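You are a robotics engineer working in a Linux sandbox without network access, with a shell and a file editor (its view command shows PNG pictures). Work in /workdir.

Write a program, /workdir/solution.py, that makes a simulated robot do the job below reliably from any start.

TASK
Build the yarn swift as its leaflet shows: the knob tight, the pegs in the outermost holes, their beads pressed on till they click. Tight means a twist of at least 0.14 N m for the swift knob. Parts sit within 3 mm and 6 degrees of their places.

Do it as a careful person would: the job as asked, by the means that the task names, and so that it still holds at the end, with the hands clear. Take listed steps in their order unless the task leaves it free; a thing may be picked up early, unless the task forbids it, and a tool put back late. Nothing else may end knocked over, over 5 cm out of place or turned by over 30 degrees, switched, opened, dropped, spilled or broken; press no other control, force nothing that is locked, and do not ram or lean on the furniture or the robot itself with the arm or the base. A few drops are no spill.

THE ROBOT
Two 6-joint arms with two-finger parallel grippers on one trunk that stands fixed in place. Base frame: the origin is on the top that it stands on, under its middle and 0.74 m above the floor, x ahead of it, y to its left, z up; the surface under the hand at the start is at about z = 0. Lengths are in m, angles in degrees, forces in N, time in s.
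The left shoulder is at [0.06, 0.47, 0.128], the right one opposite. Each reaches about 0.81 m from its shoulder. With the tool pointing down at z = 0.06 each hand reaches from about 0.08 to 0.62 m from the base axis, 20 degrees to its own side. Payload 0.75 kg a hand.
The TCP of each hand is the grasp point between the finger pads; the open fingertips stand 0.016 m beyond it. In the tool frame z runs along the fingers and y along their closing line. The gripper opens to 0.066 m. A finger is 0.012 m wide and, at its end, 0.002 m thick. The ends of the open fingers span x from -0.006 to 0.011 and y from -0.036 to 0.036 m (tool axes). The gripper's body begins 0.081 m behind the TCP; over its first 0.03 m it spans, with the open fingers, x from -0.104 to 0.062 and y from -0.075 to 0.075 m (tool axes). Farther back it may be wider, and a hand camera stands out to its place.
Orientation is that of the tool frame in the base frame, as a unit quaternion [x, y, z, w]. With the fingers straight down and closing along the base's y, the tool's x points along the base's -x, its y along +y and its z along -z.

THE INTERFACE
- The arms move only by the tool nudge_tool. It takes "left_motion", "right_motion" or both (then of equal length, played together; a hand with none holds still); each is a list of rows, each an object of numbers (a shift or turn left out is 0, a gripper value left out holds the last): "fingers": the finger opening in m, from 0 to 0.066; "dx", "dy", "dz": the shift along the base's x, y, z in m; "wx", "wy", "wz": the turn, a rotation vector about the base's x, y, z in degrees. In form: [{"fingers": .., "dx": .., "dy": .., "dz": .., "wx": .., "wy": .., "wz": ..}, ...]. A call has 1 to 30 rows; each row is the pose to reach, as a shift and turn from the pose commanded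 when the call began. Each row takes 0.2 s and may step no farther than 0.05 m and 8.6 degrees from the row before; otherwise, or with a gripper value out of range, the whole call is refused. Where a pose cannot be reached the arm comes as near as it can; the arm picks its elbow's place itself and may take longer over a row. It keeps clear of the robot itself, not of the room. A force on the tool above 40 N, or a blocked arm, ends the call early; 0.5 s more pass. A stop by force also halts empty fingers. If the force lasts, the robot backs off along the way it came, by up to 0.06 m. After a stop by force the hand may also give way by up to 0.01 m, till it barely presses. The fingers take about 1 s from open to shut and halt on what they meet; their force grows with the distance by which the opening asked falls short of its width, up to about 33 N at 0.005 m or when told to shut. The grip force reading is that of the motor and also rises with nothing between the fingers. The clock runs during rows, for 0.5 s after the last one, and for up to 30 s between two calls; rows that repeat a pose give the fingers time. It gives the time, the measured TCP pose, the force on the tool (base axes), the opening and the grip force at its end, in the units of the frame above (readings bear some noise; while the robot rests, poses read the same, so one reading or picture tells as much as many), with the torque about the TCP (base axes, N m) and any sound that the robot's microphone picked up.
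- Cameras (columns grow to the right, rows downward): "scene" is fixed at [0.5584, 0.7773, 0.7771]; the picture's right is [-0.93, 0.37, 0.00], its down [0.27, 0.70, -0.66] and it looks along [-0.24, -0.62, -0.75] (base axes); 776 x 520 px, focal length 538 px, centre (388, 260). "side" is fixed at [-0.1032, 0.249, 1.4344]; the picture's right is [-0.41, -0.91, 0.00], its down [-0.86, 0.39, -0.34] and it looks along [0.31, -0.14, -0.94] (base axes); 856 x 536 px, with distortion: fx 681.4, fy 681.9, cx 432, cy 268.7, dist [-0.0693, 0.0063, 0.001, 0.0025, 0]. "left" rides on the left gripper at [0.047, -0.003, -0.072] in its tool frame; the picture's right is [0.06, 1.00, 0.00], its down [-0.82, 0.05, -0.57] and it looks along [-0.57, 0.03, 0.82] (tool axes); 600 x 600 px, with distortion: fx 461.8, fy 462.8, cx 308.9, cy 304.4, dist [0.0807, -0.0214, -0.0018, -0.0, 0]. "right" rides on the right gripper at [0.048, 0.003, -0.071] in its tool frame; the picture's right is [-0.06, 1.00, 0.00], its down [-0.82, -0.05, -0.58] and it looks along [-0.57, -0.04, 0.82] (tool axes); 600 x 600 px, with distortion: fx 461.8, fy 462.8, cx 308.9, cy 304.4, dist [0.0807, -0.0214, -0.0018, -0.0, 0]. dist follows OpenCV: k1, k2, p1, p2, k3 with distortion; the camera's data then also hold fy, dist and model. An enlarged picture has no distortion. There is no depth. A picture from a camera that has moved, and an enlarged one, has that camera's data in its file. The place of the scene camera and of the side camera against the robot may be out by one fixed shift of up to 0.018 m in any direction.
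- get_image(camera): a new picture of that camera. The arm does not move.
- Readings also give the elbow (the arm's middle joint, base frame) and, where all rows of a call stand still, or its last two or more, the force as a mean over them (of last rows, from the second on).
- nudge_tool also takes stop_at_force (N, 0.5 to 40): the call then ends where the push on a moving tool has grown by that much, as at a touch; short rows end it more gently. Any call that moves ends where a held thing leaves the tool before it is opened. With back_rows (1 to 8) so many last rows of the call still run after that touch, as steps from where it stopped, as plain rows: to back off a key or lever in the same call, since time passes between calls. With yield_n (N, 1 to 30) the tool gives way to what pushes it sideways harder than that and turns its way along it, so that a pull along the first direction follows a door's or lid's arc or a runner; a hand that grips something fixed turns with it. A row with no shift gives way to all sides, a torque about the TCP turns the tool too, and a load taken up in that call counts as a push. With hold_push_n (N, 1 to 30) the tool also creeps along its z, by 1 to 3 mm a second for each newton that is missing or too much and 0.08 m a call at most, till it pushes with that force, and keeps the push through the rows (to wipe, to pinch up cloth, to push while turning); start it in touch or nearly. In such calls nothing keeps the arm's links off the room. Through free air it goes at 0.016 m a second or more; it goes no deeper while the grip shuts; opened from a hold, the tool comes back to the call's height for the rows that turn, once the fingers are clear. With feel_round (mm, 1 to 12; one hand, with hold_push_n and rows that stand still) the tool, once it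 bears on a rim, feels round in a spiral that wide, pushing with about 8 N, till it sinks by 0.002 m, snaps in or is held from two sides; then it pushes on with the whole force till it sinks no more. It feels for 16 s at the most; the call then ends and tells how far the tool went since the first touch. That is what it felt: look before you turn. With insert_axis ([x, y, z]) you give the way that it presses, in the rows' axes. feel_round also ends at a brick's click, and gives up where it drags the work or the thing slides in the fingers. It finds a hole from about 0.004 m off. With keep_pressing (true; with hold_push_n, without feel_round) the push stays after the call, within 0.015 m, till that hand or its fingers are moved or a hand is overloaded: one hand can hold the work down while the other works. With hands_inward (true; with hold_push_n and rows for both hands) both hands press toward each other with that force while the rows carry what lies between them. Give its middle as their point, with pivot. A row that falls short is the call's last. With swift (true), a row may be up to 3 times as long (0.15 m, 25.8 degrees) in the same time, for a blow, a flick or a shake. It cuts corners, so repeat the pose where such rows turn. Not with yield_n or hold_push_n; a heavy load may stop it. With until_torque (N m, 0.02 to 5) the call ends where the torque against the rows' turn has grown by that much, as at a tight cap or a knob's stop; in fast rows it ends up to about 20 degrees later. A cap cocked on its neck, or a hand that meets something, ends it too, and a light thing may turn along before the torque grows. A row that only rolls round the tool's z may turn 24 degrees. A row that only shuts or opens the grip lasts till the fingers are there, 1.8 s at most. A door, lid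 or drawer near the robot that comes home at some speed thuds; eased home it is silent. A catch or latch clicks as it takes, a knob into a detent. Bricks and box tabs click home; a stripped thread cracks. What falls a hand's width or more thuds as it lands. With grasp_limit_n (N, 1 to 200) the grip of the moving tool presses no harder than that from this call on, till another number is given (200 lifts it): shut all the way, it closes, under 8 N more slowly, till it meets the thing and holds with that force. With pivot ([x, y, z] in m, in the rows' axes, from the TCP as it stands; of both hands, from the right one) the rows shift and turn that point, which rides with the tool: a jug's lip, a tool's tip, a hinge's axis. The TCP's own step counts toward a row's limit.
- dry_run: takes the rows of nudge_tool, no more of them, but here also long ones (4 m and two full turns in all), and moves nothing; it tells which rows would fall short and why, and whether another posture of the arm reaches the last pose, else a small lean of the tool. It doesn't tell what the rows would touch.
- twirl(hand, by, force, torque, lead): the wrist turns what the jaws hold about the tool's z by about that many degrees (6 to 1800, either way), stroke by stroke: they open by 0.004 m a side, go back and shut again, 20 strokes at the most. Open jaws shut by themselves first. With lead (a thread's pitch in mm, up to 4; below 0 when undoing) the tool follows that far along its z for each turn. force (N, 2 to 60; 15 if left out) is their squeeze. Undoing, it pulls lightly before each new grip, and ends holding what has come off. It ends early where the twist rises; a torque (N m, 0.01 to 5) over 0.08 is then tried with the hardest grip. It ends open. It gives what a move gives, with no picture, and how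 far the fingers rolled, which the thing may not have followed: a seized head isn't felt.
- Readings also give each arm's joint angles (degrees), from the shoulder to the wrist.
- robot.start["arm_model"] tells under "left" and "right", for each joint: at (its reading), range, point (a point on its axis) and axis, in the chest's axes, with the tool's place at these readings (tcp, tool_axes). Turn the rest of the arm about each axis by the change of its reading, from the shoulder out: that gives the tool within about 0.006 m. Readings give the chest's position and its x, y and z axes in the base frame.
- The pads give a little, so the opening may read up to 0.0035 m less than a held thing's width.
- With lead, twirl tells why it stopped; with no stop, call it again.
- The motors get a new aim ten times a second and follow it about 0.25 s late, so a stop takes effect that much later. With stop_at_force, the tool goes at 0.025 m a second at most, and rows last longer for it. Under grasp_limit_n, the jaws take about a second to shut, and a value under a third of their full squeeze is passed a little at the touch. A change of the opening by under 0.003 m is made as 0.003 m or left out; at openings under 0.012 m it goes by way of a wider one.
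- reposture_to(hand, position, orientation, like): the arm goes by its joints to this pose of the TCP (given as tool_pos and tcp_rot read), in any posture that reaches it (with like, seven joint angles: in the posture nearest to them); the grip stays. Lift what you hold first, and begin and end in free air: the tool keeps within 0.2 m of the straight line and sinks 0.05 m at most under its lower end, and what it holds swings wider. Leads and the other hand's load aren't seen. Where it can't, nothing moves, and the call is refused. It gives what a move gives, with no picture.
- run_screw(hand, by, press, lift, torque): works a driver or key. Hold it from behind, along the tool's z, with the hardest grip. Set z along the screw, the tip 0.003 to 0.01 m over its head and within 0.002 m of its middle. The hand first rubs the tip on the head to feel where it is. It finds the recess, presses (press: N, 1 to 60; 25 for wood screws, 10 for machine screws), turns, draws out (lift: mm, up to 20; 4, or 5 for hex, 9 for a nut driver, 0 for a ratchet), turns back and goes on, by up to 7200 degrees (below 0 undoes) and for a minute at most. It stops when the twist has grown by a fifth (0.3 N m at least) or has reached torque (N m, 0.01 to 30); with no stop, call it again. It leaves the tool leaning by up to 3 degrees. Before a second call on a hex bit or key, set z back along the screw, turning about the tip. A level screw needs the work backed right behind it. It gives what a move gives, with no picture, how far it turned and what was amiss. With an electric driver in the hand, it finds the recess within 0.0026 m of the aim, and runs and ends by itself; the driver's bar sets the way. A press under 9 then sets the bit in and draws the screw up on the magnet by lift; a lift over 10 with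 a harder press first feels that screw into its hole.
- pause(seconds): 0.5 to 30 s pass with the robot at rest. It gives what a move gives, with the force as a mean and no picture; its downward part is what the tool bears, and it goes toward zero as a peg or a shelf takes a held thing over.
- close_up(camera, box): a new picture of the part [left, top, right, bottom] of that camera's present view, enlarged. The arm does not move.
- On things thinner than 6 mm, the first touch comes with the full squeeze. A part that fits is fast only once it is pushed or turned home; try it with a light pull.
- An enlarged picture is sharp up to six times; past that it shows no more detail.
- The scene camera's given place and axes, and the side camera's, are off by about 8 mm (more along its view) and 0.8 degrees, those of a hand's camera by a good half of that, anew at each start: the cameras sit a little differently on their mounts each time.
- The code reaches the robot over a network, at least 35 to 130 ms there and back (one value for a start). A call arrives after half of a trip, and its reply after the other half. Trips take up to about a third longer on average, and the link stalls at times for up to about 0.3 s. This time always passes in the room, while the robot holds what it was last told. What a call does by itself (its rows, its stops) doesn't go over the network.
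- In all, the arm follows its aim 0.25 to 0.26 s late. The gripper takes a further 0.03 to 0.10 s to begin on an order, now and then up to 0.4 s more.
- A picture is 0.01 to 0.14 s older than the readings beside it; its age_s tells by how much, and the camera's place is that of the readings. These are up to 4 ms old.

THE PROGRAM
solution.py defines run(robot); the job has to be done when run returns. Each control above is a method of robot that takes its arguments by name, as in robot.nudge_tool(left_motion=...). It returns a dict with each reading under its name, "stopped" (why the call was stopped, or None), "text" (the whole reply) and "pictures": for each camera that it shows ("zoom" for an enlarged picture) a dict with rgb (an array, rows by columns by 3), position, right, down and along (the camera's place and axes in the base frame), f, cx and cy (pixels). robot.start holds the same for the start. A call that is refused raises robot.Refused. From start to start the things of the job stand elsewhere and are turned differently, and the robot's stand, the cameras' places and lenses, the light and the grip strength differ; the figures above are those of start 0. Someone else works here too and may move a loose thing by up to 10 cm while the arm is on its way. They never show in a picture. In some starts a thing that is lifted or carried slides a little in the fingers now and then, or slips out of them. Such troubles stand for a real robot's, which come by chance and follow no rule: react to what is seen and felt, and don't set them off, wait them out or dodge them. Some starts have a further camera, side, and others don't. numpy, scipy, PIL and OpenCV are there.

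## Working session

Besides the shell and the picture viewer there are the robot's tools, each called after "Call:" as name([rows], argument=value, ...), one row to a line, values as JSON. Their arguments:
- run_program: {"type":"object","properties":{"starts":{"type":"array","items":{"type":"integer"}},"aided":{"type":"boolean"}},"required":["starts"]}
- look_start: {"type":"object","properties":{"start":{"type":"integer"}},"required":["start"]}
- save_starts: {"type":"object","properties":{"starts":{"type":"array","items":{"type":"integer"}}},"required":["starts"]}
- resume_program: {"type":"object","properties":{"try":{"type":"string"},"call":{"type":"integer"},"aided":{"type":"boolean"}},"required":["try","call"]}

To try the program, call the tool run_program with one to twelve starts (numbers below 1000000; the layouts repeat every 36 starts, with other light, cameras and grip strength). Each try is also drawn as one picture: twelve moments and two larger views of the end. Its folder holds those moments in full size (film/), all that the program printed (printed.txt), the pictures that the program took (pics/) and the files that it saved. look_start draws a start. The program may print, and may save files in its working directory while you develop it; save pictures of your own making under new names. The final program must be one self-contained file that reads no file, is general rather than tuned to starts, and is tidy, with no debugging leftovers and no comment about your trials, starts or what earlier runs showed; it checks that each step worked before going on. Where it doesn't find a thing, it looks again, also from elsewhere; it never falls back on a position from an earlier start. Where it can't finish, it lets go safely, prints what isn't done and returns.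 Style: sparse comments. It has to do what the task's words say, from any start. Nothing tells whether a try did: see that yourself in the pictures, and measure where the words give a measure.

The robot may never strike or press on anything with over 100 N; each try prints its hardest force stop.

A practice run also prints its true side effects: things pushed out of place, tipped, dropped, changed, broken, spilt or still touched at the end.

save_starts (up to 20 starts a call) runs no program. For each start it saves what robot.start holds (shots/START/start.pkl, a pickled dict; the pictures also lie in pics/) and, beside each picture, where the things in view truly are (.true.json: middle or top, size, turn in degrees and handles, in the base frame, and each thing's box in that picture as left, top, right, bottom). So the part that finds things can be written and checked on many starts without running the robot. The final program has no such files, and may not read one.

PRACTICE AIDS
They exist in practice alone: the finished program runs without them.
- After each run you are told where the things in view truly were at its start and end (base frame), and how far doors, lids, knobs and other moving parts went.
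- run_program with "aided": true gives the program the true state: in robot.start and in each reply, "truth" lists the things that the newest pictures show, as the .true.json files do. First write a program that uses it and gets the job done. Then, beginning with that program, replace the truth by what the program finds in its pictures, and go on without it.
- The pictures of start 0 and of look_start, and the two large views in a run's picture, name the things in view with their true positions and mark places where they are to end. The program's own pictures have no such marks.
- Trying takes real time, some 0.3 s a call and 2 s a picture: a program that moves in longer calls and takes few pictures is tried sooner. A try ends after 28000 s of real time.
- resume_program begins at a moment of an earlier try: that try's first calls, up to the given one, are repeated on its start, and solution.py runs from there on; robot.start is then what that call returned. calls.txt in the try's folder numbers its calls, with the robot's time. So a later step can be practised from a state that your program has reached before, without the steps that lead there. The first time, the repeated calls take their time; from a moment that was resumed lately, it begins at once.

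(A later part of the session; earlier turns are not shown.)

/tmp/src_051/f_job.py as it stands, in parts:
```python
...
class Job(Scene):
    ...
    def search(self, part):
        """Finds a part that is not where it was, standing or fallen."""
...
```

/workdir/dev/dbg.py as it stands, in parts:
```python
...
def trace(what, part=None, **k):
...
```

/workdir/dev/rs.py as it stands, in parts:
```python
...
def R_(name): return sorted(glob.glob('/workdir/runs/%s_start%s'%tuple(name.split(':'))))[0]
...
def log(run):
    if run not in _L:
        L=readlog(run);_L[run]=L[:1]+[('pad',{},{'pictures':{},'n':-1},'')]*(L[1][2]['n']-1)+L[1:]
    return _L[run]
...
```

Call:
run_program(starts=[69,74,88,89,90,91], aided=true)

```text
start 69: the program ran to its end; ended at 1785 s after 1100 calls; force stops 0; side effects: none; picture: runs/052_start69/film.png
truly, at the start (base frame, m): swift foot middle [0.425, 0.075, 0.059], turned -86.0 degrees; turned column middle [0.206, 0.105, 0.025], turned -90.0 degrees; bearing ring middle [0.303, -0.159, 0.005], turned -107.0 degrees; brass collar middle [0.222, -0.071, 0.005], turned 83.0 degrees; teal swift arm middle [0.322, 0.222, 0.008], turned -3.0 degrees; orange swift arm middle [0.296, 0.341, 0.008], turned 170.0 degrees; swift peg middle [0.41, -0.125, 0.054], turned -90.0 degrees; swift peg middle [0.41, -0.175, 0.054], turned -90.0 degrees; swift peg middle [0.41, -0.225, 0.054], turned -90.0 degrees; swift peg middle [0.41, -0.275, 0.054], turned -90.0 degrees; swift knob middle [0.071, -0.099, 0.01], turned -127.0 degrees; peg bead middle [0.268, -0.054, 0.012], turned -19.0 degrees; peg bead middle [0.194, 0.006, 0.012], turned -84.0 degrees; peg bead middle [0.276, 0.047, 0.012], turned 27.0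 degrees; peg bead middle [0.471, -0.184, 0.012], turned -103.0 degrees; peg holder middle [0.41, -0.2, 0.01], turned -90.0 degrees
truly, at the end (base frame, m): swift foot middle [0.273, 0.002, 0.059], turned -60.0 degrees; turned column middle [0.273, 0.002, 0.047], turned -81.0 degrees; bearing ring middle [0.273, 0.002, 0.077], turned -120.0 degrees; brass collar middle [0.273, 0.002, 0.102], turned -44.0 degrees; teal swift arm middle [0.273, 0.002, 0.089], turned -179.0 degrees; orange swift arm middle [0.273, 0.002, 0.089], turned -89.0 degrees; swift peg middle [0.424, 0.004, 0.131], turned -104.0 degrees; swift peg middle [0.272, 0.152, 0.131], turned 131.0 degrees; swift peg middle [0.123, 0.001, 0.131], turned 137.0 degrees; swift peg middle [0.275, -0.148, 0.131], turned -168.0 degrees; swift knob middle [0.273, 0.002, 0.117], turned 19.0 degrees; peg bead middle [0.275, -0.148, 0.179], turned -85.0 degrees; peg bead middle [0.123, 0.001, 0.179], turned -41.0 degrees; peg bead middle [0.272, 0.152, 0.179], turned 98.0 degrees; peg bead middle [0.424, 0.004, 0.179], turned -143.0 degrees; yellow round brick middle [0.216, 0.553, 0.012], turned -86.0 degrees
cpu 144 s, 1100 calls, 15 mounted ['370 dropped peg tb=', '595 dropped bead tb=', '689 the bead would not go on tb=', '1031 the bead would not go on tb=']

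start 74: the program ran to its end; ended at 1579 s after 1008 calls; force stops 0; side effects: none; picture: runs/052_start74/film.png
truly, at the start (base frame, m): swift foot middle [0.196, 0.143, 0.059], turned 146.0 degrees; turned column middle [0.212, -0.288, 0.025], turned -173.0 degrees; bearing ring middle [0.353, 0.167, 0.005], turned -117.0 degrees; brass collar middle [0.189, -0.199, 0.005], turned -156.0 degrees; teal swift arm middle [0.454, 0.426, 0.008], turned -177.0 degrees; orange swift arm middle [0.357, 0.307, 0.008], turned -2.0 degrees; swift peg middle [0.323, -0.108, 0.054], turned -65.0 degrees; swift peg middle [0.344, -0.154, 0.054], turned -65.0 degrees; swift peg middle [0.365, -0.199, 0.054], turned -65.0 degrees; swift peg middle [0.386, -0.245, 0.054], turned -65.0 degrees; swift knob middle [0.075, -0.093, 0.01], turned 126.0 degrees; peg bead middle [0.351, 0.055, 0.012], turned 57.0 degrees; peg bead middle [0.096, -0.201, 0.012], turned 55.0 degrees; peg bead middle [0.484, -0.29, 0.012], turned -5.0 degrees; peg bead middle [0.235, -0.012, 0.012], turned -15.0 degrees; white two-by-two brick middle [0.366, 0.555, 0.012], turned 87.0 degrees
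truly, at the end (base frame, m): swift foot middle [0.226, 0.042, 0.059], turned 111.0 degrees; turned column middle [0.226, 0.042, 0.047], turned 179.0 degrees; bearing ring middle [0.226, 0.042, 0.077], turned -167.0 degrees; brass collar middle [0.226, 0.042, 0.102], turned -133.0 degrees; teal swift arm middle [0.226, 0.042, 0.089], turned -179.0 degrees; orange swift arm middle [0.226, 0.042, 0.089], turned -90.0 degrees; swift peg middle [0.227, -0.108, 0.131], turned -104.0 degrees; swift peg middle [0.376, 0.043, 0.131], turned -44.0 degrees; swift peg middle [0.225, 0.192, 0.131], turned 35.0 degrees; swift peg middle [0.076, 0.04, 0.131], turned -161.0 degrees; swift knob middle [0.226, 0.042, 0.117], turned -100.0 degrees; peg bead middle [0.225, 0.192, 0.179], turned 19.0 degrees; peg bead middle [0.227, -0.108, 0.179], turned 20.0 degrees; peg bead middle [0.376, 0.043, 0.179], turned 127.0 degrees; peg bead middle [0.076, 0.04, 0.179], turned -113.0 degrees; black two-by-two sloped brick middle [0.298, 0.591, 0.012], turned 89.0 degrees
cpu 109 s, 1008 calls, 15 mounted ['345 dropped peg tb=', '535 dropped bead tb=']

start 88: the program ran to its end; ended at 1157 s after 781 calls; force stops 0; side effects: none; picture: runs/052_start88/film.png
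truly, at the start (base frame, m): swift foot middle [0.194, 0.03, 0.059], turned 50.0 degrees; turned column middle [0.341, 0.023, 0.025], turned -12.0 degrees; bearing ring middle [0.263, -0.33, 0.005], turned -62.0 degrees; brass collar middle [0.235, -0.214, 0.005], turned -156.0 degrees; teal swift arm middle [0.296, 0.179, 0.008], turned 0.0 degrees; orange swift arm middle [0.261, 0.295, 0.008], turned 8.0 degrees; swift peg middle [0.412, -0.17, 0.054], turned -91.0 degrees; swift peg middle [0.412, -0.22, 0.054], turned -91.0 degrees; swift peg middle [0.411, -0.27, 0.054], turned -91.0 degrees; swift peg middle [0.41, -0.32, 0.054], turned -91.0 degrees; swift knob middle [0.409, -0.009, 0.01], turned 4.0 degrees; peg bead middle [0.466, -0.077, 0.012], turned -69.0 degrees; peg bead middle [0.324, -0.25, 0.012], turned -93.0 degrees; peg bead middle [0.188, -0.388, 0.012], turned -51.0 degrees; peg bead middle [0.253, -0.157, 0.012], turned 56.0 degrees; black two-by-two sloped brick middle [0.348, 0.491, 0.012], turned 89.0 degrees
truly, at the end (base frame, m): swift foot middle [0.242, 0.007, 0.059], turned 62.0 degrees; turned column middle [0.243, 0.007, 0.047], turned -74.0 degrees; bearing ring middle [0.243, 0.008, 0.077], turned -112.0 degrees; brass collar middle [0.242, 0.007, 0.102], turned -19.0 degrees; teal swift arm middle [0.243, 0.007, 0.089], turned 0.0 degrees; orange swift arm middle [0.243, 0.007, 0.089], turned 90.0 degrees; swift peg middle [0.242, 0.157, 0.131], turned -17.0 degrees; swift peg middle [0.093, 0.005, 0.131], turned 135.0 degrees; swift peg middle [0.243, -0.143, 0.13], turned -45.0 degrees; swift peg middle [0.393, 0.008, 0.131], turned 13.0 degrees; swift knob middle [0.242, 0.007, 0.117], turned 128.0 degrees; peg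 bead middle [0.393, 0.008, 0.179], turned -15.0 degrees; peg bead middle [0.242, 0.157, 0.179], turned 126.0 degrees; peg bead middle [0.093, 0.005, 0.179], turned 169.0 degrees; peg bead middle [0.243, -0.143, 0.179], turned 53.0 degrees; yellow round brick middle [0.216, 0.503, 0.012], turned -86.0 degrees
MOVED {'peg holder': (3, 441)}
cpu 109 s, 781 calls, 15 mounted ['330 dropped peg tb=', '533 dropped bead tb=']

start 89: the program ran to its end; ended at 1239 s after 826 calls; force stops 0; side effects: none; picture: runs/052_start89/film.png
truly, at the start (base frame, m): swift foot middle [0.262, 0.111, 0.059], turned -88.0 degrees; turned column middle [0.086, 0.014, 0.025], turned 137.0 degrees; bearing ring middle [0.178, -0.359, 0.005], turned 49.0 degrees; brass collar middle [0.209, -0.26, 0.005], turned 31.0 degrees; teal swift arm middle [0.248, 0.266, 0.008], turned 15.0 degrees; orange swift arm middle [0.289, 0.353, 0.008], turned 0.0 degrees; swift peg middle [0.338, -0.068, 0.054], turned -71.0 degrees; swift peg middle [0.353, -0.116, 0.054], turned -71.0 degrees; swift peg middle [0.369, -0.163, 0.054], turned -71.0 degrees; swift peg middle [0.385, -0.21, 0.054], turned -71.0 degrees; swift knob middle [0.106, -0.215, 0.01], turned -47.0 degrees; peg bead middle [0.381, 0.146, 0.012], turned 107.0 degrees; peg bead middle [0.206, -0.094, 0.012], turned 171.0 degrees; peg bead middle [0.368, 0.033, 0.012], turned -166.0 degrees; peg bead middle [0.21, -0.013, 0.012], turned 85.0 degrees; yarn swift leaflet middle [0.545, 0.062, 0.133], turned -93.0 degrees
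truly, at the end (base frame, m): swift foot middle [0.229, 0.088, 0.059], turned -94.0 degrees; turned column middle [0.229, 0.088, 0.047], turned 71.0 degrees; bearing ring middle [0.229, 0.089, 0.077], turned 140.0 degrees; brass collar middle [0.229, 0.088, 0.102], turned -116.0 degrees; teal swift arm middle [0.23, 0.088, 0.089], turned -179.0 degrees; orange swift arm middle [0.23, 0.088, 0.089], turned 91.0 degrees; swift peg middle [0.38, 0.091, 0.131], turned -104.0 degrees; swift peg middle [0.227, 0.238, 0.131], turned 46.0 degrees; swift peg middle [0.079, 0.086, 0.131], turned 136.0 degrees; swift peg middle [0.232, -0.062, 0.131], turned -75.0 degrees; swift knob middle [0.229, 0.088, 0.117], turned 141.0 degrees; peg bead middle [0.079, 0.086, 0.179], turned -49.0 degrees; peg bead middle [0.38, 0.091, 0.179], turned -89.0 degrees; peg bead middle [0.227, 0.238, 0.179], turned 7.0 degrees; peg bead middle [0.232, -0.062, 0.179], turned 31.0 degrees; black two-by-two sloped brick middle [0.298, 0.591, 0.012], turned 89.0 degrees
MOVED {'peg holder': (2, 431)}
cpu 119 s, 826 calls, 15 mounted ['363 dropped peg tb=', '566 dropped bead tb=']

start 90: the program ran to its end; ended at 1113 s after 777 calls; force stops 0; side effects: none; picture: runs/052_start90/film.png
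truly, at the start (base frame, m): swift foot middle [0.41, 0.042, 0.059], turned 85.0 degrees; turned column middle [0.048, -0.193, 0.025], turned -156.0 degrees; bearing ring middle [0.294, 0.041, 0.005], turned 167.0 degrees; brass collar middle [0.16, 0.002, 0.005], turned -52.0 degrees; teal swift arm middle [0.247, 0.208, 0.008], turned 13.0 degrees; orange swift arm middle [0.426, 0.426, 0.008], turned -30.0 degrees; swift peg middle [0.415, -0.071, 0.054], turned -86.0 degrees; swift peg middle [0.418, -0.121, 0.054], turned -86.0 degrees; swift peg middle [0.421, -0.171, 0.054], turned -86.0 degrees; swift peg middle [0.425, -0.22, 0.054], turned -86.0 degrees; swift knob middle [0.392, -0.3, 0.01], turned -176.0 degrees; peg bead middle [0.25, -0.12, 0.012], turned 173.0 degrees; peg bead middle [0.071, -0.283, 0.012], turned -102.0 degrees; peg bead middle [0.297, -0.283, 0.012], turned 120.0 degrees; peg bead middle [0.235, 0.1, 0.012], turned -158.0 degrees; peg holder middle [0.42, -0.146, 0.01], turned -86.0 degrees
truly, at the end (base frame, m): swift foot middle [0.232, -0.006, 0.059], turned 124.0 degrees; turned column middle [0.232, -0.006, 0.047], turned -164.0 degrees; bearing ring middle [0.232, -0.006, 0.077], turned 36.0 degrees; brass collar middle [0.232, -0.006, 0.102], turned 106.0 degrees; teal swift arm middle [0.232, -0.006, 0.089], turned 89.0 degrees; orange swift arm middle [0.232, -0.006, 0.089], turned -1.0 degrees; swift peg middle [0.235, 0.144, 0.131], turned -46.0 degrees; swift peg middle [0.082, -0.003, 0.131], turned 137.0 degrees; swift peg middle [0.23, -0.156, 0.131], turned -136.0 degrees; swift peg middle [0.382, -0.009, 0.131], turned 4.0 degrees; swift knob middle [0.232, -0.006, 0.117], turned 0.0 degrees; peg bead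 middle [0.23, -0.156, 0.179], turned -159.0 degrees; peg bead middle [0.235, 0.144, 0.179], turned 42.0 degrees; peg bead middle [0.382, -0.009, 0.179], turned -163.0 degrees; peg bead middle [0.082, -0.003, 0.179], turned -67.0 degrees; yellow round brick middle [0.216, 0.603, 0.012], turned -86.0 degrees
MOVED {'peg holder': (5, 413)}
cpu 85 s, 777 calls, 15 mounted ['361 dropped peg tb=', '537 dropped bead tb=']

start 91: the program ran to its end; ended at 1784 s after 1240 calls; force stops 0; side effects: none; picture: runs/052_start91/film.png
truly, at the start (base frame, m): swift foot middle [0.414, 0.114, 0.059], turned -91.0 degrees; turned column middle [0.331, -0.103, 0.025], turned 4.0 degrees; bearing ring middle [0.256, -0.054, 0.005], turned -91.0 degrees; brass collar middle [0.026, -0.085, 0.005], turned -49.0 degrees; teal swift arm middle [0.187, 0.112, 0.008], turned -87.0 degrees; orange swift arm middle [0.38, 0.333, 0.008], turned 7.0 degrees; swift peg middle [0.443, -0.072, 0.054], turned -87.0 degrees; swift peg middle [0.446, -0.121, 0.054], turned -87.0 degrees; swift peg middle [0.449, -0.171, 0.054], turned -87.0 degrees; swift peg middle [0.451, -0.221, 0.054], turned -87.0 degrees; swift knob middle [0.341, -0.188, 0.01], turned -127.0 degrees; peg bead middle [0.26, -0.166, 0.012], turned 109.0 degrees; peg bead middle [0.192, -0.235, 0.012], turned -4.0 degrees; peg bead middle [0.38, -0.041, 0.012], turned -111.0 degrees; peg bead middle [0.122, -0.338, 0.012], turned -140.0 degrees; peg holder middle [0.447, -0.146, 0.01], turned -87.0 degrees
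truly, at the end (base frame, m): swift foot middle [0.279, 0.041, 0.059], turned -67.0 degrees; turned column middle [0.28, 0.041, 0.047], turned -8.0 degrees; bearing ring middle [0.279, 0.041, 0.077], turned 126.0 degrees; teal swift arm middle [0.28, 0.041, 0.089], turned 179.0 degrees; orange swift arm middle [0.28, 0.04, 0.089], turned 89.0 degrees; swift peg middle [0.43, 0.038, 0.131], turned -161.0 degrees; swift peg middle [0.282, 0.19, 0.131], turned 38.0 degrees; swift peg middle [0.13, 0.043, 0.131], turned 134.0 degrees; swift peg middle [0.277, -0.109, 0.13], turned -104.0 degrees; swift knob middle [0.279, 0.041, 0.117], turned -65.0 degrees; peg bead middle [0.277, -0.109, 0.179], turned 10.0 degrees; peg bead middle [0.282, 0.19, 0.179], turned 127.0 degrees; peg bead middle [0.43, 0.038, 0.179], turned -5.0 degrees; peg bead middle [0.13, 0.043, 0.179], turned 20.0 degrees; yellow round brick middle [0.216, 0.603, 0.012], turned -86.0 degrees; black two-by-two sloped brick middle [0.348, 0.591, 0.012], turned 89.0 degrees
MOVED {'peg holder': (2, 492)}
cpu 155 s, 1240 calls, 15 mounted ['387 dropped peg tb=', '576 dropped bead tb=', '762 the bead would not go on tb=', '846 the bead would not go on tb=', '940 the bead would not go on tb=', '1063 the right arm was stopped: stopped in row 5']
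```

```bash
cd /workdir; awk '$1>=570 && $1<=1180' runs/052_start91/trace.txt | grep -v -E " (peck|track|lifted|press|aim|peg) " | cut -c1-190 | head -130
```

```text
571 865s load bead [258.8,-165.9,1.3] err[-2.2,-0.9,1.3] tilt3/0.0 r g24.2 F[-2.4,-3.7,2.2] off[-0.5,-0.6,17.9] met=0.80 moved=[0.6,0.7,-1.2]
573 DROP bead at [256.1,-434.8,282.3]
574 ['_dropping', 'drive', 'park', 'fetch'] thud 
576 874s FAILED dropped bead tb=
592 901s found bead [449.5,-261.7,0.0] err[0.5,1.3,0.0] tilt126/0.0 scores=[97.9,89.9,94.9]
594 908s confirm bead [341.2,-199.7,-0.0] err[-1.8,0.3,0.0] tilt0/0.0 score=0.71 both=[0.7]
596 910s over bead [341.2,-199.7,-0.0] r g47.5 F[-2.0,-2.8,2.2] cost0.3 pitch0 miss=[0.6,-0.4,0.1]
598 912s load bead [342.2,-200.4,0.6] err[-2.8,-0.4,0.6] tilt0/0.0 r g24.0 F[0.0,0.1,2.0] off[2.0,0.9,19.0] met=0.83 moved=[0.4,-1.2,-0.6]
601 916s load bead [256.2,-436.2,282.8] err[0.2,-1.3,0.8] tilt1/0.5 r g24.0 F[-1.2,0.0,-5.5] off[2.4,-0.3,18.4] met=0.92 moved=[-1.1,-0.8,-0.0]
617 934s load bead [272.1,-110.8,199.5] err[-2.7,-0.2,0.5] tilt2/1.8 r g24.0 F[-4.4,-9.7,-3.5] off[1.3,-1.1,18.4] met=0.80 moved=[0.3,0.3,-0.2]
622 939s in bead [272.1,-110.8,199.5] r g24.0 F[-1.9,-4.2,-0.1] miss=[0.0,-0.7,-5.5] x=[-5.8,-8.2]
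623 939s load bead [276.2,-112.3,166.1] err[-2.7,-0.3,1.1] tilt1/0.5 r g24.0 F[-1.9,-4.2,-0.1] off[1.6,-0.7,18.2] met=0.77 moved=[0.6,0.1,0.2]
623 939s down bead [276.2,-112.3,166.1] miss=[1.3,-0.5,2.4]
627 943s seated bead [276.3,-111.8,166.0] err[-2.8,0.0,1.0] tilt1/1.1 met=1.00 d=[0.6,-1.1,1.3]
632 ['run', 'push', 'press', 'click'] snap 
636 952s seated bead [276.8,-113.1,163.4] err[-3.2,-0.5,0.4] tilt2/1.9 met=0.98 d=[0.8,-0.5,1.4]
643 966s confirm bead [190.5,-236.0,0.0] err[-1.5,-1.0,0.0] tilt0/0.0 score=0.68 both=[0.7]
645 968s over bead [190.5,-236.0,0.0] r g48.0 F[-2.2,-3.5,1.6] cost0.2 pitch0 miss=[0.2,-0.5,-1.2]
647 969s load bead [191.6,-236.4,0.9] err[-1.4,-1.4,0.9] tilt0/0.0 r g24.8 F[-2.3,-4.4,1.4] off[1.6,0.7,17.8] met=0.88 moved=[0.4,-1.1,-0.9]
650 975s load bead [254.7,-437.3,284.7] err[-0.4,-1.3,0.7] tilt1/0.7 r g24.8 F[0.1,1.3,-5.8] off[2.0,-0.4,16.9] met=0.85 moved=[-0.6,-0.8,-0.2]
666 997s load bead [275.1,-111.0,195.4] err[-2.6,-0.4,0.4] tilt2/2.5 r g24.8 F[-4.8,-8.5,-5.0] off[1.4,-1.2,16.7] met=0.80 moved=[0.2,0.3,0.1]
671 1002s in bead [275.1,-111.0,195.4] r g24.8 F[-1.8,-2.1,0.9] miss=[-0.1,-1.2,-5.4] x=[-5.8,-8.2]
672 1002s load bead [276.2,-113.1,165.7] err[-2.8,-1.2,0.7] tilt1/0.6 r g24.8 F[-1.8,-2.1,0.9] off[1.7,-0.9,16.8] met=0.78 moved=[-0.0,0.4,-0.2]
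672 1002s down bead [276.2,-113.1,165.7] miss=[1.2,-0.4,2.8]
676 1005s seated bead [276.3,-112.8,165.3] err[-2.7,-0.1,1.3] tilt2/1.7 met=0.98 d=[-0.3,-0.9,2.0]
682 ['run', 'push', 'press', 'click'] snap 
686 1015s seated bead [276.1,-110.7,166.6] err[-2.9,-0.9,0.6] tilt1/0.9 met=1.00 d=[0.3,-0.3,1.3]
693 1029s confirm bead [120.6,-339.9,0.0] err[-1.4,-1.9,0.0] tilt0/0.0 score=0.99 both=[1.0]
695 1032s over bead [120.6,-339.9,0.0] r g47.6 F[-0.5,-2.3,2.1] cost3.0 pitch15 miss=[-0.1,-0.4,0.2]
697 1033s load bead [120.9,-339.9,1.1] err[-1.1,-1.9,1.1] tilt0/0.0 r g24.0 F[-1.7,-1.7,-0.4] off[-1.7,-0.4,18.6] met=0.78 moved=[0.3,-0.3,-1.1]
700 1038s load bead [257.1,-436.4,284.5] err[-0.2,-1.0,1.0] tilt16/15.9 r g24.0 F[0.2,-1.0,-5.3] off[-1.4,-0.7,17.5] met=0.83 moved=[-1.1,-0.4,0.2]
716 1060s load bead [278.5,-111.3,197.6] err[-2.6,0.3,0.6] tilt2/1.9 r g24.0 F[-6.4,-9.9,-5.8] off[-2.5,-1.1,17.7] met=0.86 moved=[0.1,0.3,-0.6]
721 1065s out bead [278.5,-111.3,197.6] r g24.0 F[-1.4,-2.6,6.1] miss=[0.7,0.3,-0.6] x=[-9.6,0.7]
723 1067s load bead [278.8,-111.3,194.9] err[-3.0,-0.5,0.8] tilt2/1.5 r g24.0 F[-0.2,0.7,-4.9] off[-2.4,-0.9,17.1] met=0.84 moved=[-0.2,-0.2,0.3]
731 1075s out bead [278.8,-111.3,194.9] r g24.0 F[-2.4,-2.2,4.3] miss=[-0.4,-0.3,-0.7] x=[-9.6,0.8]
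733 1076s load bead [275.8,-111.3,196.3] err[-3.1,-0.4,0.3] tilt1/0.7 r g24.0 F[-0.9,-1.3,-5.5] off[-2.7,-1.0,17.5] met=0.81 moved=[0.2,0.3,-0.3]
741 1085s out bead [275.8,-111.3,196.3] r g24.0 F[-5.3,-7.1,2.3] miss=[-0.6,-0.5,-0.4] x=[-9.6,0.7]
743 1086s load bead [277.8,-113.7,195.5] err[-3.1,0.1,0.5] tilt1/1.1 r g24.0 F[0.5,-2.0,-4.7] off[-2.5,-0.8,17.2] met=0.86 moved=[0.3,-0.2,-0.1]
748 1092s out bead [277.8,-113.7,195.5] r g24.0 F[-6.9,-7.7,2.0] miss=[-1.4,-1.0,-0.2] x=[-9.6,0.7]
750 1093s load bead [277.9,-113.8,194.9] err[-2.9,-0.2,0.9] tilt2/2.1 r g24.0 F[2.0,1.7,-3.8] off[-2.2,-1.0,17.1] met=0.78 moved=[-0.5,0.2,0.0]
754 1098s out bead [277.9,-113.8,194.9] r g24.0 F[-4.6,-6.6,3.1] miss=[0.1,-0.4,-0.7] x=[-9.6,0.7]
756 1099s load bead [275.5,-113.5,194.8] err[-2.7,0.1,0.8] tilt2/2.1 r g24.0 F[-0.5,0.7,-5.3] off[-2.8,-0.8,17.1] met=0.83 moved=[0.3,-0.5,0.0]
761 1104s out bead [275.5,-113.5,194.8] r g24.0 F[0.0,1.5,3.3] miss=[-0.2,0.1,2.2] x=[-9.6,0.7]
762 1106s FAILED the bead would not go on tb=
773 1117s load bead [258.3,-435.5,281.7] err[0.2,-1.0,1.3] tilt15/15.4 r g24.0 F[-3.5,0.6,-5.5] off[-2.4,-1.3,17.2] met=0.92 moved=[-0.2,0.4,0.3]
775 1119s load bead [258.5,-435.5,281.8] err[0.3,-1.0,1.4] tilt15/15.4 r g24.0 F[-3.7,0.7,-5.1] off[-2.6,-0.8,17.4] met=0.92 moved=[-0.1,-0.2,0.1]
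779 1130s load bead [270.5,10.5,296.4] err[-2.5,-0.5,0.4] tilt85/85.2 r g24.0 F[-2.4,-5.1,-1.0] off[-2.7,-1.0,17.5] met=0.85 moved=[0.8,0.5,-1.1]
780 1130s bore bead [270.5,10.5,296.4] score=0.63 way=[-0.0,1.0,-0.1]
780 1130s load bead [270.5,10.5,296.6] err[-2.5,-0.5,0.4] tilt85/85.8 r g24.0 F[-2.4,-5.1,-1.0] off[-2.0,-0.4,16.4] unsure=False lean=16.19
798 1156s load bead [275.0,-112.8,198.5] err[-3.0,-0.2,0.5] tilt2/1.9 r g24.0 F[-7.1,-8.4,-3.3] off[-2.0,-0.4,16.4] met=0.78 moved=[-0.7,-0.3,0.6]
805 1163s out bead [275.0,-112.8,198.5] r g24.0 F[-5.7,-8.4,1.6] miss=[-0.3,-0.7,-0.9] x=[-9.6,0.8]
807 1164s load bead [275.4,-110.1,194.6] err[-2.8,-0.1,0.6] tilt0/0.8 r g24.0 F[0.5,-0.3,-5.6] off[-2.7,-0.7,17.0] met=0.86 moved=[0.2,-0.1,0.2]
812 1170s out bead [275.4,-110.1,194.6] r g24.0 F[-4.8,-8.2,2.3] miss=[-0.8,-0.4,-0.8] x=[-9.6,0.8]
814 1171s load bead [272.8,-111.7,195.1] err[-2.3,-0.7,1.1] tilt0/0.4 r g24.0 F[-0.6,0.1,-5.4] off[-2.5,-0.8,17.2] met=0.81 moved=[-0.3,-0.1,-0.3]
820 1178s out bead [272.8,-111.7,195.1] r g24.0 F[-3.0,-4.6,3.6] miss=[-0.3,0.0,-0.1] x=[-9.6,0.7]
822 1179s load bead [276.3,-113.1,195.3] err[-2.6,-0.4,0.3] tilt2/1.5 r g24.0 F[-0.2,-0.6,-4.8] off[-2.8,-0.9,16.9] met=0.83 moved=[0.2,0.1,-0.1]
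830 1187s out bead [276.3,-113.1,195.3] r g24.0 F[-3.3,-5.4,4.4] miss=[-0.7,-1.6,-1.1] x=[-9.6,0.8]
832 1189s load bead [274.9,-111.3,194.6] err[-3.1,-0.4,0.6] tilt1/0.5 r g24.0 F[0.9,-0.1,-5.0] off[-2.6,-0.8,16.8] met=0.83 moved=[-0.0,0.1,0.1]
837 1194s out bead [274.9,-111.3,194.6] r g24.0 F[-5.5,-7.9,3.6] miss=[0.6,-0.2,-0.4] x=[-9.6,0.7]
839 1196s load bead [273.3,-114.4,191.9] err[-2.9,0.1,0.9] tilt2/2.6 r g24.0 F[0.7,-0.2,-5.1] off[-2.7,-0.6,16.9] met=0.86 moved=[-0.1,-0.3,0.2]
845 1202s out bead [273.3,-114.4,191.9] r g24.0 F[-3.1,-4.8,3.3] miss=[0.1,-0.3,-0.1] x=[-9.6,0.9]
846 1203s FAILED the bead would not go on tb=
857 1215s load bead [260.1,-436.2,282.6] err[-0.2,-0.8,1.1] tilt16/16.3 r g24.0 F[4.0,2.9,2.4] off[-2.8,-0.9,17.1] met=0.89 moved=[0.3,-0.3,0.5]
867 1229s load bead [259.1,-436.1,282.4] err[-0.1,-0.8,0.9] tilt15/16.1 r g24.0 F[-2.0,-2.2,-6.0] off[-2.4,-1.2,17.6] met=0.89 moved=[-0.2,0.2,-0.3]
871 1239s load bead [269.7,10.7,294.9] err[-2.2,-1.3,0.7] tilt85/85.8 r g24.0 F[-3.0,-5.1,-1.4] off[-2.7,-1.0,17.3] met=0.87 moved=[0.6,0.6,-1.1]
872 1239s bore bead [269.7,10.7,294.9] score=0.58 way=[0.0,1.0,-0.1]
872 1239s load bead [269.6,10.7,294.8] err[-2.2,-1.3,0.7] tilt85/85.7 r g24.0 F[-3.0,-5.1,-1.4] off[-2.1,-0.2,16.2] unsure=False lean=16.11
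890 1265s load bead [279.1,-114.6,194.4] err[-2.7,-0.1,0.4] tilt2/2.4 r g24.0 F[-6.9,-9.4,-4.2] off[-2.1,-0.2,16.2] met=0.81 moved=[-0.7,-0.4,1.0]
900 1275s out bead [279.1,-114.6,194.4] r g24.0 F[-5.7,-8.3,2.5] miss=[-1.0,-2.1,-2.0] x=[-9.5,0.9]
902 1277s load bead [278.0,-109.8,194.6] err[-2.6,-0.7,0.6] tilt2/1.6 r g24.0 F[-0.2,-1.0,-4.5] off[-2.7,-0.7,17.2] met=0.87 moved=[0.0,-0.2,-0.0]
910 1285s out bead [278.0,-109.8,194.6] r g24.0 F[-6.4,-7.0,3.1] miss=[-0.2,-0.9,-0.7] x=[-9.5,0.8]
912 1286s load bead [277.0,-110.9,194.1] err[-2.9,0.0,1.1] tilt1/0.8 r g24.0 F[0.2,-1.5,-4.7] off[-2.7,-0.9,17.2] met=0.81 moved=[0.0,0.0,-0.1]
916 1291s out bead [277.0,-110.9,194.1] r g24.0 F[-1.7,-0.8,0.6] miss=[0.3,0.1,1.8] x=[-9.6,0.7]
918 1292s load bead [277.4,-112.8,194.9] err[-2.7,-0.2,0.9] tilt1/1.9 r g24.0 F[-1.1,0.1,-5.1] off[-2.7,-0.9,17.0] met=0.83 moved=[0.2,-0.0,-0.1]
926 1300s out bead [277.4,-112.8,194.9] r g24.0 F[-6.3,-8.1,1.4] miss=[-0.7,-0.4,-0.6] x=[-9.6,0.8]
928 1302s load bead [277.8,-111.8,194.8] err[-3.2,0.1,0.8] tilt1/0.6 r g24.0 F[0.0,-0.5,-6.0] off[-2.5,-0.9,16.9] met=0.83 moved=[-0.1,0.1,0.2]
932 1306s out bead [277.8,-111.8,194.8] r g24.0 F[-5.3,-6.1,2.9] miss=[-0.3,-0.0,-0.5] x=[-9.6,0.8]
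934 1308s load bead [274.9,-111.3,193.3] err[-3.0,-0.4,0.3] tilt1/0.8 r g24.0 F[0.2,0.0,-5.8] off[-2.6,-0.8,17.1] met=0.87 moved=[0.0,0.2,0.1]
939 1313s out bead [274.9,-111.3,193.3] r g24.0 F[2.0,1.0,6.5] miss=[0.3,-0.1,0.4] x=[-9.5,0.8]
940 1315s FAILED the bead would not go on tb=
951 1326s load bead [260.4,-436.4,281.3] err[0.2,-1.1,0.9] tilt15/15.9 r g24.0 F[-3.4,-2.3,-5.4] off[-2.6,-0.6,17.2] met=0.87 moved=[-0.0,-0.1,0.3]
961 1340s load bead [259.0,-436.1,283.6] err[0.7,-0.8,1.1] tilt16/16.2 r g24.0 F[4.4,0.8,5.9] off[-2.7,-0.7,17.5] met=0.89 moved=[0.1,-0.3,-0.4]
965 1350s load bead [269.1,11.2,298.9] err[-2.8,-0.7,-0.3] tilt85/85.9 r g24.0 F[-2.5,-3.9,0.2] off[-2.6,-1.0,17.1] met=0.84 moved=[0.8,0.9,-1.0]
966 1350s bore bead [269.1,11.2,298.9] score=0.62 way=[-0.0,1.0,-0.1]
966 1350s load bead [269.2,11.2,298.9] err[-2.8,-0.7,-0.3] tilt85/85.8 r g24.0 F[-2.5,-3.9,0.2] off[-1.8,-0.1,16.1] unsure=False lean=16.04
984 1376s load bead [279.6,-112.3,197.3] err[-2.4,-0.6,1.2] tilt2/1.6 r g24.0 F[-5.6,-8.1,-3.9] off[-1.8,-0.1,16.1] met=0.83 moved=[-1.4,-0.2,0.8]
991 1384s out bead [279.6,-112.3,197.3] r g24.0 F[-5.7,-6.4,1.7] miss=[-1.3,-1.5,-1.5] x=[-7.8,5.4]
993 1385s load bead [278.2,-112.6,196.2] err[-2.4,0.1,0.2] tilt3/2.3 r g24.0 F[1.5,-0.2,-4.4] off[-3.1,-0.3,16.8] met=0.83 moved=[-0.2,-0.3,0.1]
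997 1390s out bead [278.2,-112.6,196.2] r g24.0 F[-5.8,-7.7,2.0] miss=[-0.3,-0.1,-0.8] x=[-7.9,5.5]
999 1391s load bead [277.1,-108.9,194.4] err[-2.6,0.2,0.4] tilt2/1.6 r g24.0 F[-0.4,-0.2,-4.5] off[-3.4,-0.6,17.0] met=0.84 moved=[0.5,-0.1,-0.3]
1007 1400s in bead [277.1,-108.9,194.4] r g24.0 F[-5.4,-7.8,-0.1] miss=[-0.5,-1.7,-5.0] x=[-7.9,5.4]
1008 1400s load bead [274.4,-113.4,163.4] err[-3.5,-0.2,0.4] tilt1/1.2 r g24.0 F[-5.4,-7.8,-0.1] off[-2.9,-0.7,16.6] met=0.84 moved=[0.2,0.2,0.3]
1008 1400s down bead [274.4,-113.4,163.4] miss=[-2.1,-0.2,2.5]
1012 1403s seated bead [275.2,-112.9,162.9] err[-3.0,-0.2,-0.1] tilt2/1.7 met=1.00 d=[1.2,-1.6,2.4]
1016 ['run', 'push', 'press', 'click'] snap 
1020 1411s seated bead [274.8,-112.8,162.7] err[-3.6,-0.0,0.7] tilt2/2.1 met=0.98 d=[-0.1,-0.3,1.0]
1031 1435s bore bead [449.5,-261.7,0.0] score=0.57 way=[0.2,-0.7,0.6]
1034 1444s confirm bead [450.0,-272.4,19.6] err[-1.6,-0.5,0.0] tilt126/129.5 score=0.49 both=[0.5]
1037 1447s over bead [450.0,-272.4,19.6] r g34.9 F[-2.4,-1.3,-0.7] cost21.9 pitch0 miss=[-0.2,-0.2,-0.8]
1039 1448s load bead [449.6,-272.4,21.0] err[-1.9,-0.5,-1.6] tilt126/129.5 r g23.2 F[-2.5,-1.7,-0.2] off[-7.3,-0.0,-1.2] met=0.60 moved=[0.0,-0.4,-1.4]
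1042 1458s load bead [449.2,-391.9,46.2] err[-0.1,-0.1,1.2] tilt87/90.1 r g23.2 F[0.2,0.8,3.5] off[-7.2,-0.4,-2.6] met=0.61 moved=[1.0,-0.3,-3.8]
1044 1461s put bead [448.2,-389.8,16.4] r g23.2 F[-5.3,0.5,2.4] tilt=90 cost=1.89 miss=[-0.1,-1.1,-0.6] pitch=39.03
1047 1463s confirm bead [449.0,-391.3,13.1] err[-0.3,0.4,0.1] tilt76/90.0 score=0.73 both=[0.7]
1053 1476s bore bead [449.0,-391.3,13.1] score=0.00 way=[0.7,0.5,-0.4]
1055 1480s confirm bead [440.9,-382.6,1.1] err[-0.1,0.4,0.1] tilt76/0.0 score=0.66 both=[0.7]
1057 1483s over bead [440.9,-382.6,1.1] r g48.0 F[-2.9,-0.7,2.2] cost0.1 pitch0 miss=[0.6,0.3,-0.5]
1059 1484s load bead [441.0,-383.9,1.9] err[0.0,-0.9,0.9] tilt82/0.0 r g25.2 F[-6.9,-2.3,1.8] off[2.0,-0.3,17.5] met=0.64 moved=[0.2,-1.3,-0.8]
1062 1488s load bead [256.1,-436.4,283.9] err[0.8,-1.5,1.8] tilt82/1.3 r g25.2 F[0.9,1.9,-2.2] off[2.2,-1.6,16.8] met=0.72 moved=[0.3,0.4,-0.6]
1063 ['run', 'follow', '_dropping', 'drive'] thud stopped in row 5 (right hand): the held thing left the tool; the commanded pose is now the measured 
1063 1491s FAILED the right arm was stopped: stopped in row 5 (right hand): the held thing left the tool; the commanded pose is now the measured one tb=
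1082 1520s found bead [305.7,-387.0,0.0] err[-0.3,1.0,0.0] tilt126/0.0 scores=[90.3,82.5,82.5,87.5,89.7]
1088 1532s bore bead [305.7,-387.0,0.0] score=0.68 way=[-0.7,0.3,0.7]
1090 1538s confirm bead [295.9,-383.6,20.0] err[-1.9,0.6,0.0] tilt126/131.6 score=0.53 both=[0.5]
1092 1540s over bead [295.9,-383.6,20.0] r g47.5 F[-5.5,-0.1,3.1] cost11.7 pitch30 miss=[0.3,-0.2,-1.2]
1094 1541s load bead [297.6,-384.7,25.9] err[-1.3,0.6,2.9] tilt125/131.6 r g22.7 F[-2.7,-0.8,2.5] off[14.8,-0.6,3.9] met=0.63 moved=[1.3,-0.3,-6.1]
1097 1549s load bead [307.9,-388.8,37.6] err[0.9,-2.2,0.6] tilt55/60.0 r g22.7 F[0.7,0.8,1.9] off[16.1,-0.9,-2.1] met=0.71 moved=[1.0,1.3,0.4]
1099 1551s put bead [308.3,-385.9,9.2] r g22.7 F[-4.2,0.5,8.0] tilt=60 cost=2.34 miss=[0.2,0.7,0.8] pitch=41.58
1102 1553s confirm bead [304.6,-385.1,7.1] err[-2.4,-0.5,0.1] tilt55/60.0 score=0.29 both=[0.3]
1104 1559s found bead [299.7,-378.1,0.0] err[0.7,-0.1,-1.0] tilt55/0.0 scores=[99.4]
1110 1573s bore bead [299.7,-378.1,0.0] score=0.00 way=[0.7,0.5,-0.4]
1112 1578s confirm bead [299.4,-378.1,0.0] err[0.4,-0.1,-1.0] tilt55/0.0 score=0.59 both=[0.6]
1115 1581s over bead [299.4,-378.1,0.0] r g47.8 F[1.0,-0.6,-4.1] cost0.2 pitch0 miss=[0.0,-0.1,-0.2]
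1117 1583s load bead [296.2,-381.9,8.9] err[-0.8,-1.9,1.9] tilt90/0.0 r g21.6 F[3.1,1.0,0.0] off[2.5,0.3,19.3] met=0.60 moved=[4.7,-1.7,-8.9]
1120 1587s load bead [248.8,-437.7,290.4] err[-0.2,-1.9,2.4] tilt90/0.6 r g21.5 F[-0.3,0.5,-5.9] off[7.2,-1.4,10.4] met=0.55 moved=[0.2,-0.0,-0.1]
1123 1596s load bead [266.2,12.8,295.5] err[-1.8,-1.4,0.6] tilt90/70.0 r g21.5 F[-3.2,-4.5,0.5] off[7.4,-1.4,10.3] met=0.64 moved=[0.3,0.7,-0.5]
1124 1596s bore bead [264.2,12.8,295.6] score=0.00 way=[0.2,-0.2,1.0]
1124 1596s load bead [266.2,12.8,295.5] err[-1.8,-1.4,0.6] tilt90/70.0 r g21.5 F[-3.2,-4.5,0.5] off[7.7,-0.6,9.8] unsure=True lean=0.38
1128 1608s load bead [119.5,-139.9,34.5] err[-1.6,-1.9,1.5] tilt83/0.2 r g20.9 F[-0.6,2.2,3.7] off[7.7,-0.6,9.8] met=0.57 moved=[0.6,-0.7,1.3]
1129 1609s put bead [120.1,-139.3,7.5] r g20.9 F[-0.5,0.9,2.4] tilt=0 cost=0.16 miss=[0.1,0.8,1.5] pitch=0.38
1132 1611s confirm bead [113.5,-137.0,0.0] err[-2.5,-1.0,0.0] tilt103/0.0 score=0.52 both=[0.5]
```

```bash
cd /workdir; awk '($1>=612 && $1<=622) || ($1>=660 && $1<=671) || ($1>=712 && $1<=762) || ($1>=984 && $1<=1008)' runs/052_start91/trace.txt | grep -E " (aim|peg|in|out) " | cut -c1-150 | sed 's/F\[[^]]*\]//'; cd dev; python3 - <<'E'
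from rs import *
L=log(R_('052:91'))
for n in 617,666,716,723,733,743,750,756,984,993,999:
    print(n,[(t['centre'],t['tilt']) for t in L[n][2]['truth'] if t['name']=='swift peg' and t['centre'][1]<-.05])
E
python3 rs.py s600 052:91 666 716 999
```

```text
617 934s peg peg [276.9,-109.0,82.8] err[-2.2,0.9,0.3] tilt2/1.4 met=0.81
619 937s aim bead [272.1,-110.8,199.5] r g24.0  miss=[0.2,0.2,4.8] X=[276.6,-111.1,171.8]
622 939s in bead [272.1,-110.8,199.5] r g24.0  miss=[0.0,-0.7,-5.5] x=[-5.8,-8.2]
666 997s peg peg [276.9,-109.3,82.0] err[-2.3,0.3,0.4] tilt2/1.8 met=0.79
669 1000s aim bead [275.1,-111.0,195.4] r g24.8  miss=[0.1,-0.1,2.9] X=[276.6,-112.0,170.9]
671 1002s in bead [275.1,-111.0,195.4] r g24.8  miss=[-0.1,-1.2,-5.4] x=[-5.8,-8.2]
716 1060s peg peg [276.9,-110.0,82.0] err[-1.4,1.0,0.5] tilt2/1.6 met=0.67
718 1062s aim bead [278.5,-111.3,197.6] r g24.0  miss=[0.2,-0.0,4.4] X=[278.3,-112.0,171.0]
721 1065s out bead [278.5,-111.3,197.6] r g24.0  miss=[0.7,0.3,-0.6] x=[-9.6,0.7]
723 1067s peg peg [276.6,-109.8,81.5] err[-2.1,1.5,0.0] tilt2/1.0 met=0.46
728 1072s aim bead [278.8,-111.3,194.9] r g24.0  miss=[-0.3,0.6,2.6] X=[276.3,-111.2,170.8]
731 1075s out bead [278.8,-111.3,194.9] r g24.0  miss=[-0.4,-0.3,-0.7] x=[-9.6,0.8]
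733 1076s peg peg [276.3,-109.7,81.3] err[-2.5,0.1,0.8] tilt2/1.6 met=0.60
737 1081s aim bead [275.8,-111.3,196.3] r g24.0  miss=[-0.5,0.1,5.1] X=[277.8,-112.2,170.0]
741 1085s out bead [275.8,-111.3,196.3] r g24.0  miss=[-0.6,-0.5,-0.4] x=[-9.6,0.7]
743 1086s peg peg [275.4,-109.7,81.2] err[-2.9,-0.2,0.7] tilt2/2.2 met=0.60
745 1089s aim bead [277.8,-113.7,195.5] r g24.0  miss=[0.1,0.3,4.6] X=[276.8,-112.8,170.1]
748 1092s out bead [277.8,-113.7,195.5] r g24.0  miss=[-1.4,-1.0,-0.2] x=[-9.6,0.7]
750 1093s peg peg [276.1,-109.5,81.1] err[-2.6,-0.2,0.6] tilt2/2.4 met=0.71
751 1095s aim bead [277.9,-113.8,194.9] r g24.0  miss=[-0.2,0.0,4.6] X=[274.2,-112.9,170.2]
754 1098s out bead [277.9,-113.8,194.9] r g24.0  miss=[0.1,-0.4,-0.7] x=[-9.6,0.7]
756 1099s peg peg [275.7,-109.6,80.7] err[-2.6,-0.2,0.2] tilt2/2.2 met=0.66
759 1102s aim bead [275.5,-113.5,194.8] r g24.0  miss=[0.5,-0.3,6.0] X=[275.5,-112.9,169.6]
761 1104s out bead [275.5,-113.5,194.8] r g24.0  miss=[-0.2,0.1,2.2] x=[-9.6,0.7]
984 1376s peg peg [275.8,-109.5,82.3] err[-1.0,0.0,0.8] tilt2/2.4 met=0.70
988 1381s aim bead [279.6,-112.3,197.3] r g24.0  miss=[0.1,-0.4,2.8] X=[278.1,-112.5,171.2]
991 1384s out bead [279.6,-112.3,197.3] r g24.0  miss=[-1.3,-1.5,-1.5] x=[-7.8,5.4]
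993 1385s peg peg [275.7,-110.1,80.8] err[-1.5,1.0,0.3] tilt2/1.1 met=0.57
994 1387s aim bead [278.2,-112.6,196.2] r g24.0  miss=[-0.6,-0.1,4.9] X=[276.6,-109.4,170.1]
997 1390s out bead [278.2,-112.6,196.2] r g24.0  miss=[-0.3,-0.1,-0.8] x=[-7.9,5.5]
999 1391s peg peg [275.2,-109.5,80.0] err[-3.3,0.5,-0.5] tilt2/1.4 met=0.78
1004 1397s aim bead [277.1,-108.9,194.4] r g24.0  miss=[-0.7,-1.5,6.0] X=[275.0,-112.0,168.7]
1007 1400s in bead [277.1,-108.9,194.4] r g24.0  miss=[-0.5,-1.7,-5.0] x=[-7.9,5.4]
617 [([0.279, -0.111, 0.127], 2)]
666 [([0.279, -0.111, 0.126], 2)]
716 [([0.279, -0.112, 0.126], 2)]
723 [([0.279, -0.112, 0.126], 2)]
733 [([0.279, -0.111, 0.125], 2)]
743 [([0.279, -0.111, 0.125], 2)]
750 [([0.278, -0.111, 0.125], 2)]
756 [([0.278, -0.111, 0.125], 2)]
984 [([0.278, -0.111, 0.126], 2)]
993 [([0.278, -0.111, 0.125], 2)]
999 [([0.278, -0.111, 0.125], 2)]
```

View /workdir/view/m.png

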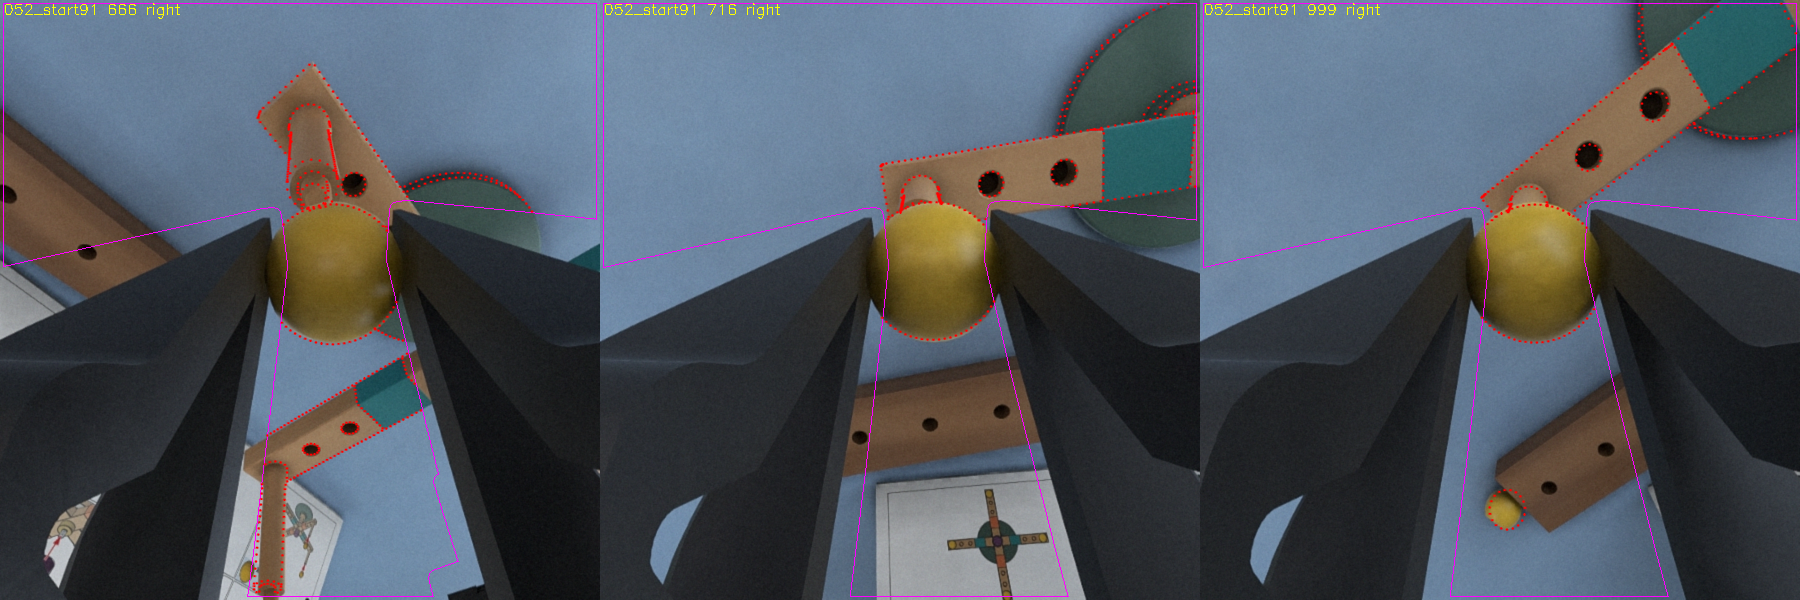

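```bash
cd /workdir; cat > dev/t21.py <<'E'
import glob,re,sys,collections
for kind in 'bead','peg':
    S=collections.defaultdict(list)
    for f in sorted(glob.glob('/workdir/runs/%s_*/trace.txt'%sys.argv[1])):
        pitch=None;k=0
        for l in open(f):
            w=l.split()
            if len(w)<4 or w[3]!=kind:continue
            if w[2]=='over':pitch=int(re.search(r'pitch(-?\d+)',l).group(1));k=0
            if w[2]=='out':k+=1
            if w[2]=='in':S[pitch].append(k);k=0
    for p in sorted(S):print(kind,p,len(S[p]),sorted(collections.Counter(S[p]).items()))
E
python3 dev/t21.py '0[45][129]'
```

```text
bead 0 145 [(0, 126), (1, 16), (2, 1), (3, 1), (4, 1)]
bead 10 4 [(0, 4)]
bead 15 4 [(0, 1), (1, 1), (4, 1), (20, 1)]
bead 30 1 [(0, 1)]
peg 0 159 [(0, 157), (2, 2)]
peg 10 1 [(0, 1)]
peg 20 3 [(0, 3)]
peg 30 3 [(0, 2), (1, 1)]
peg 40 3 [(0, 2), (2, 1)]
```

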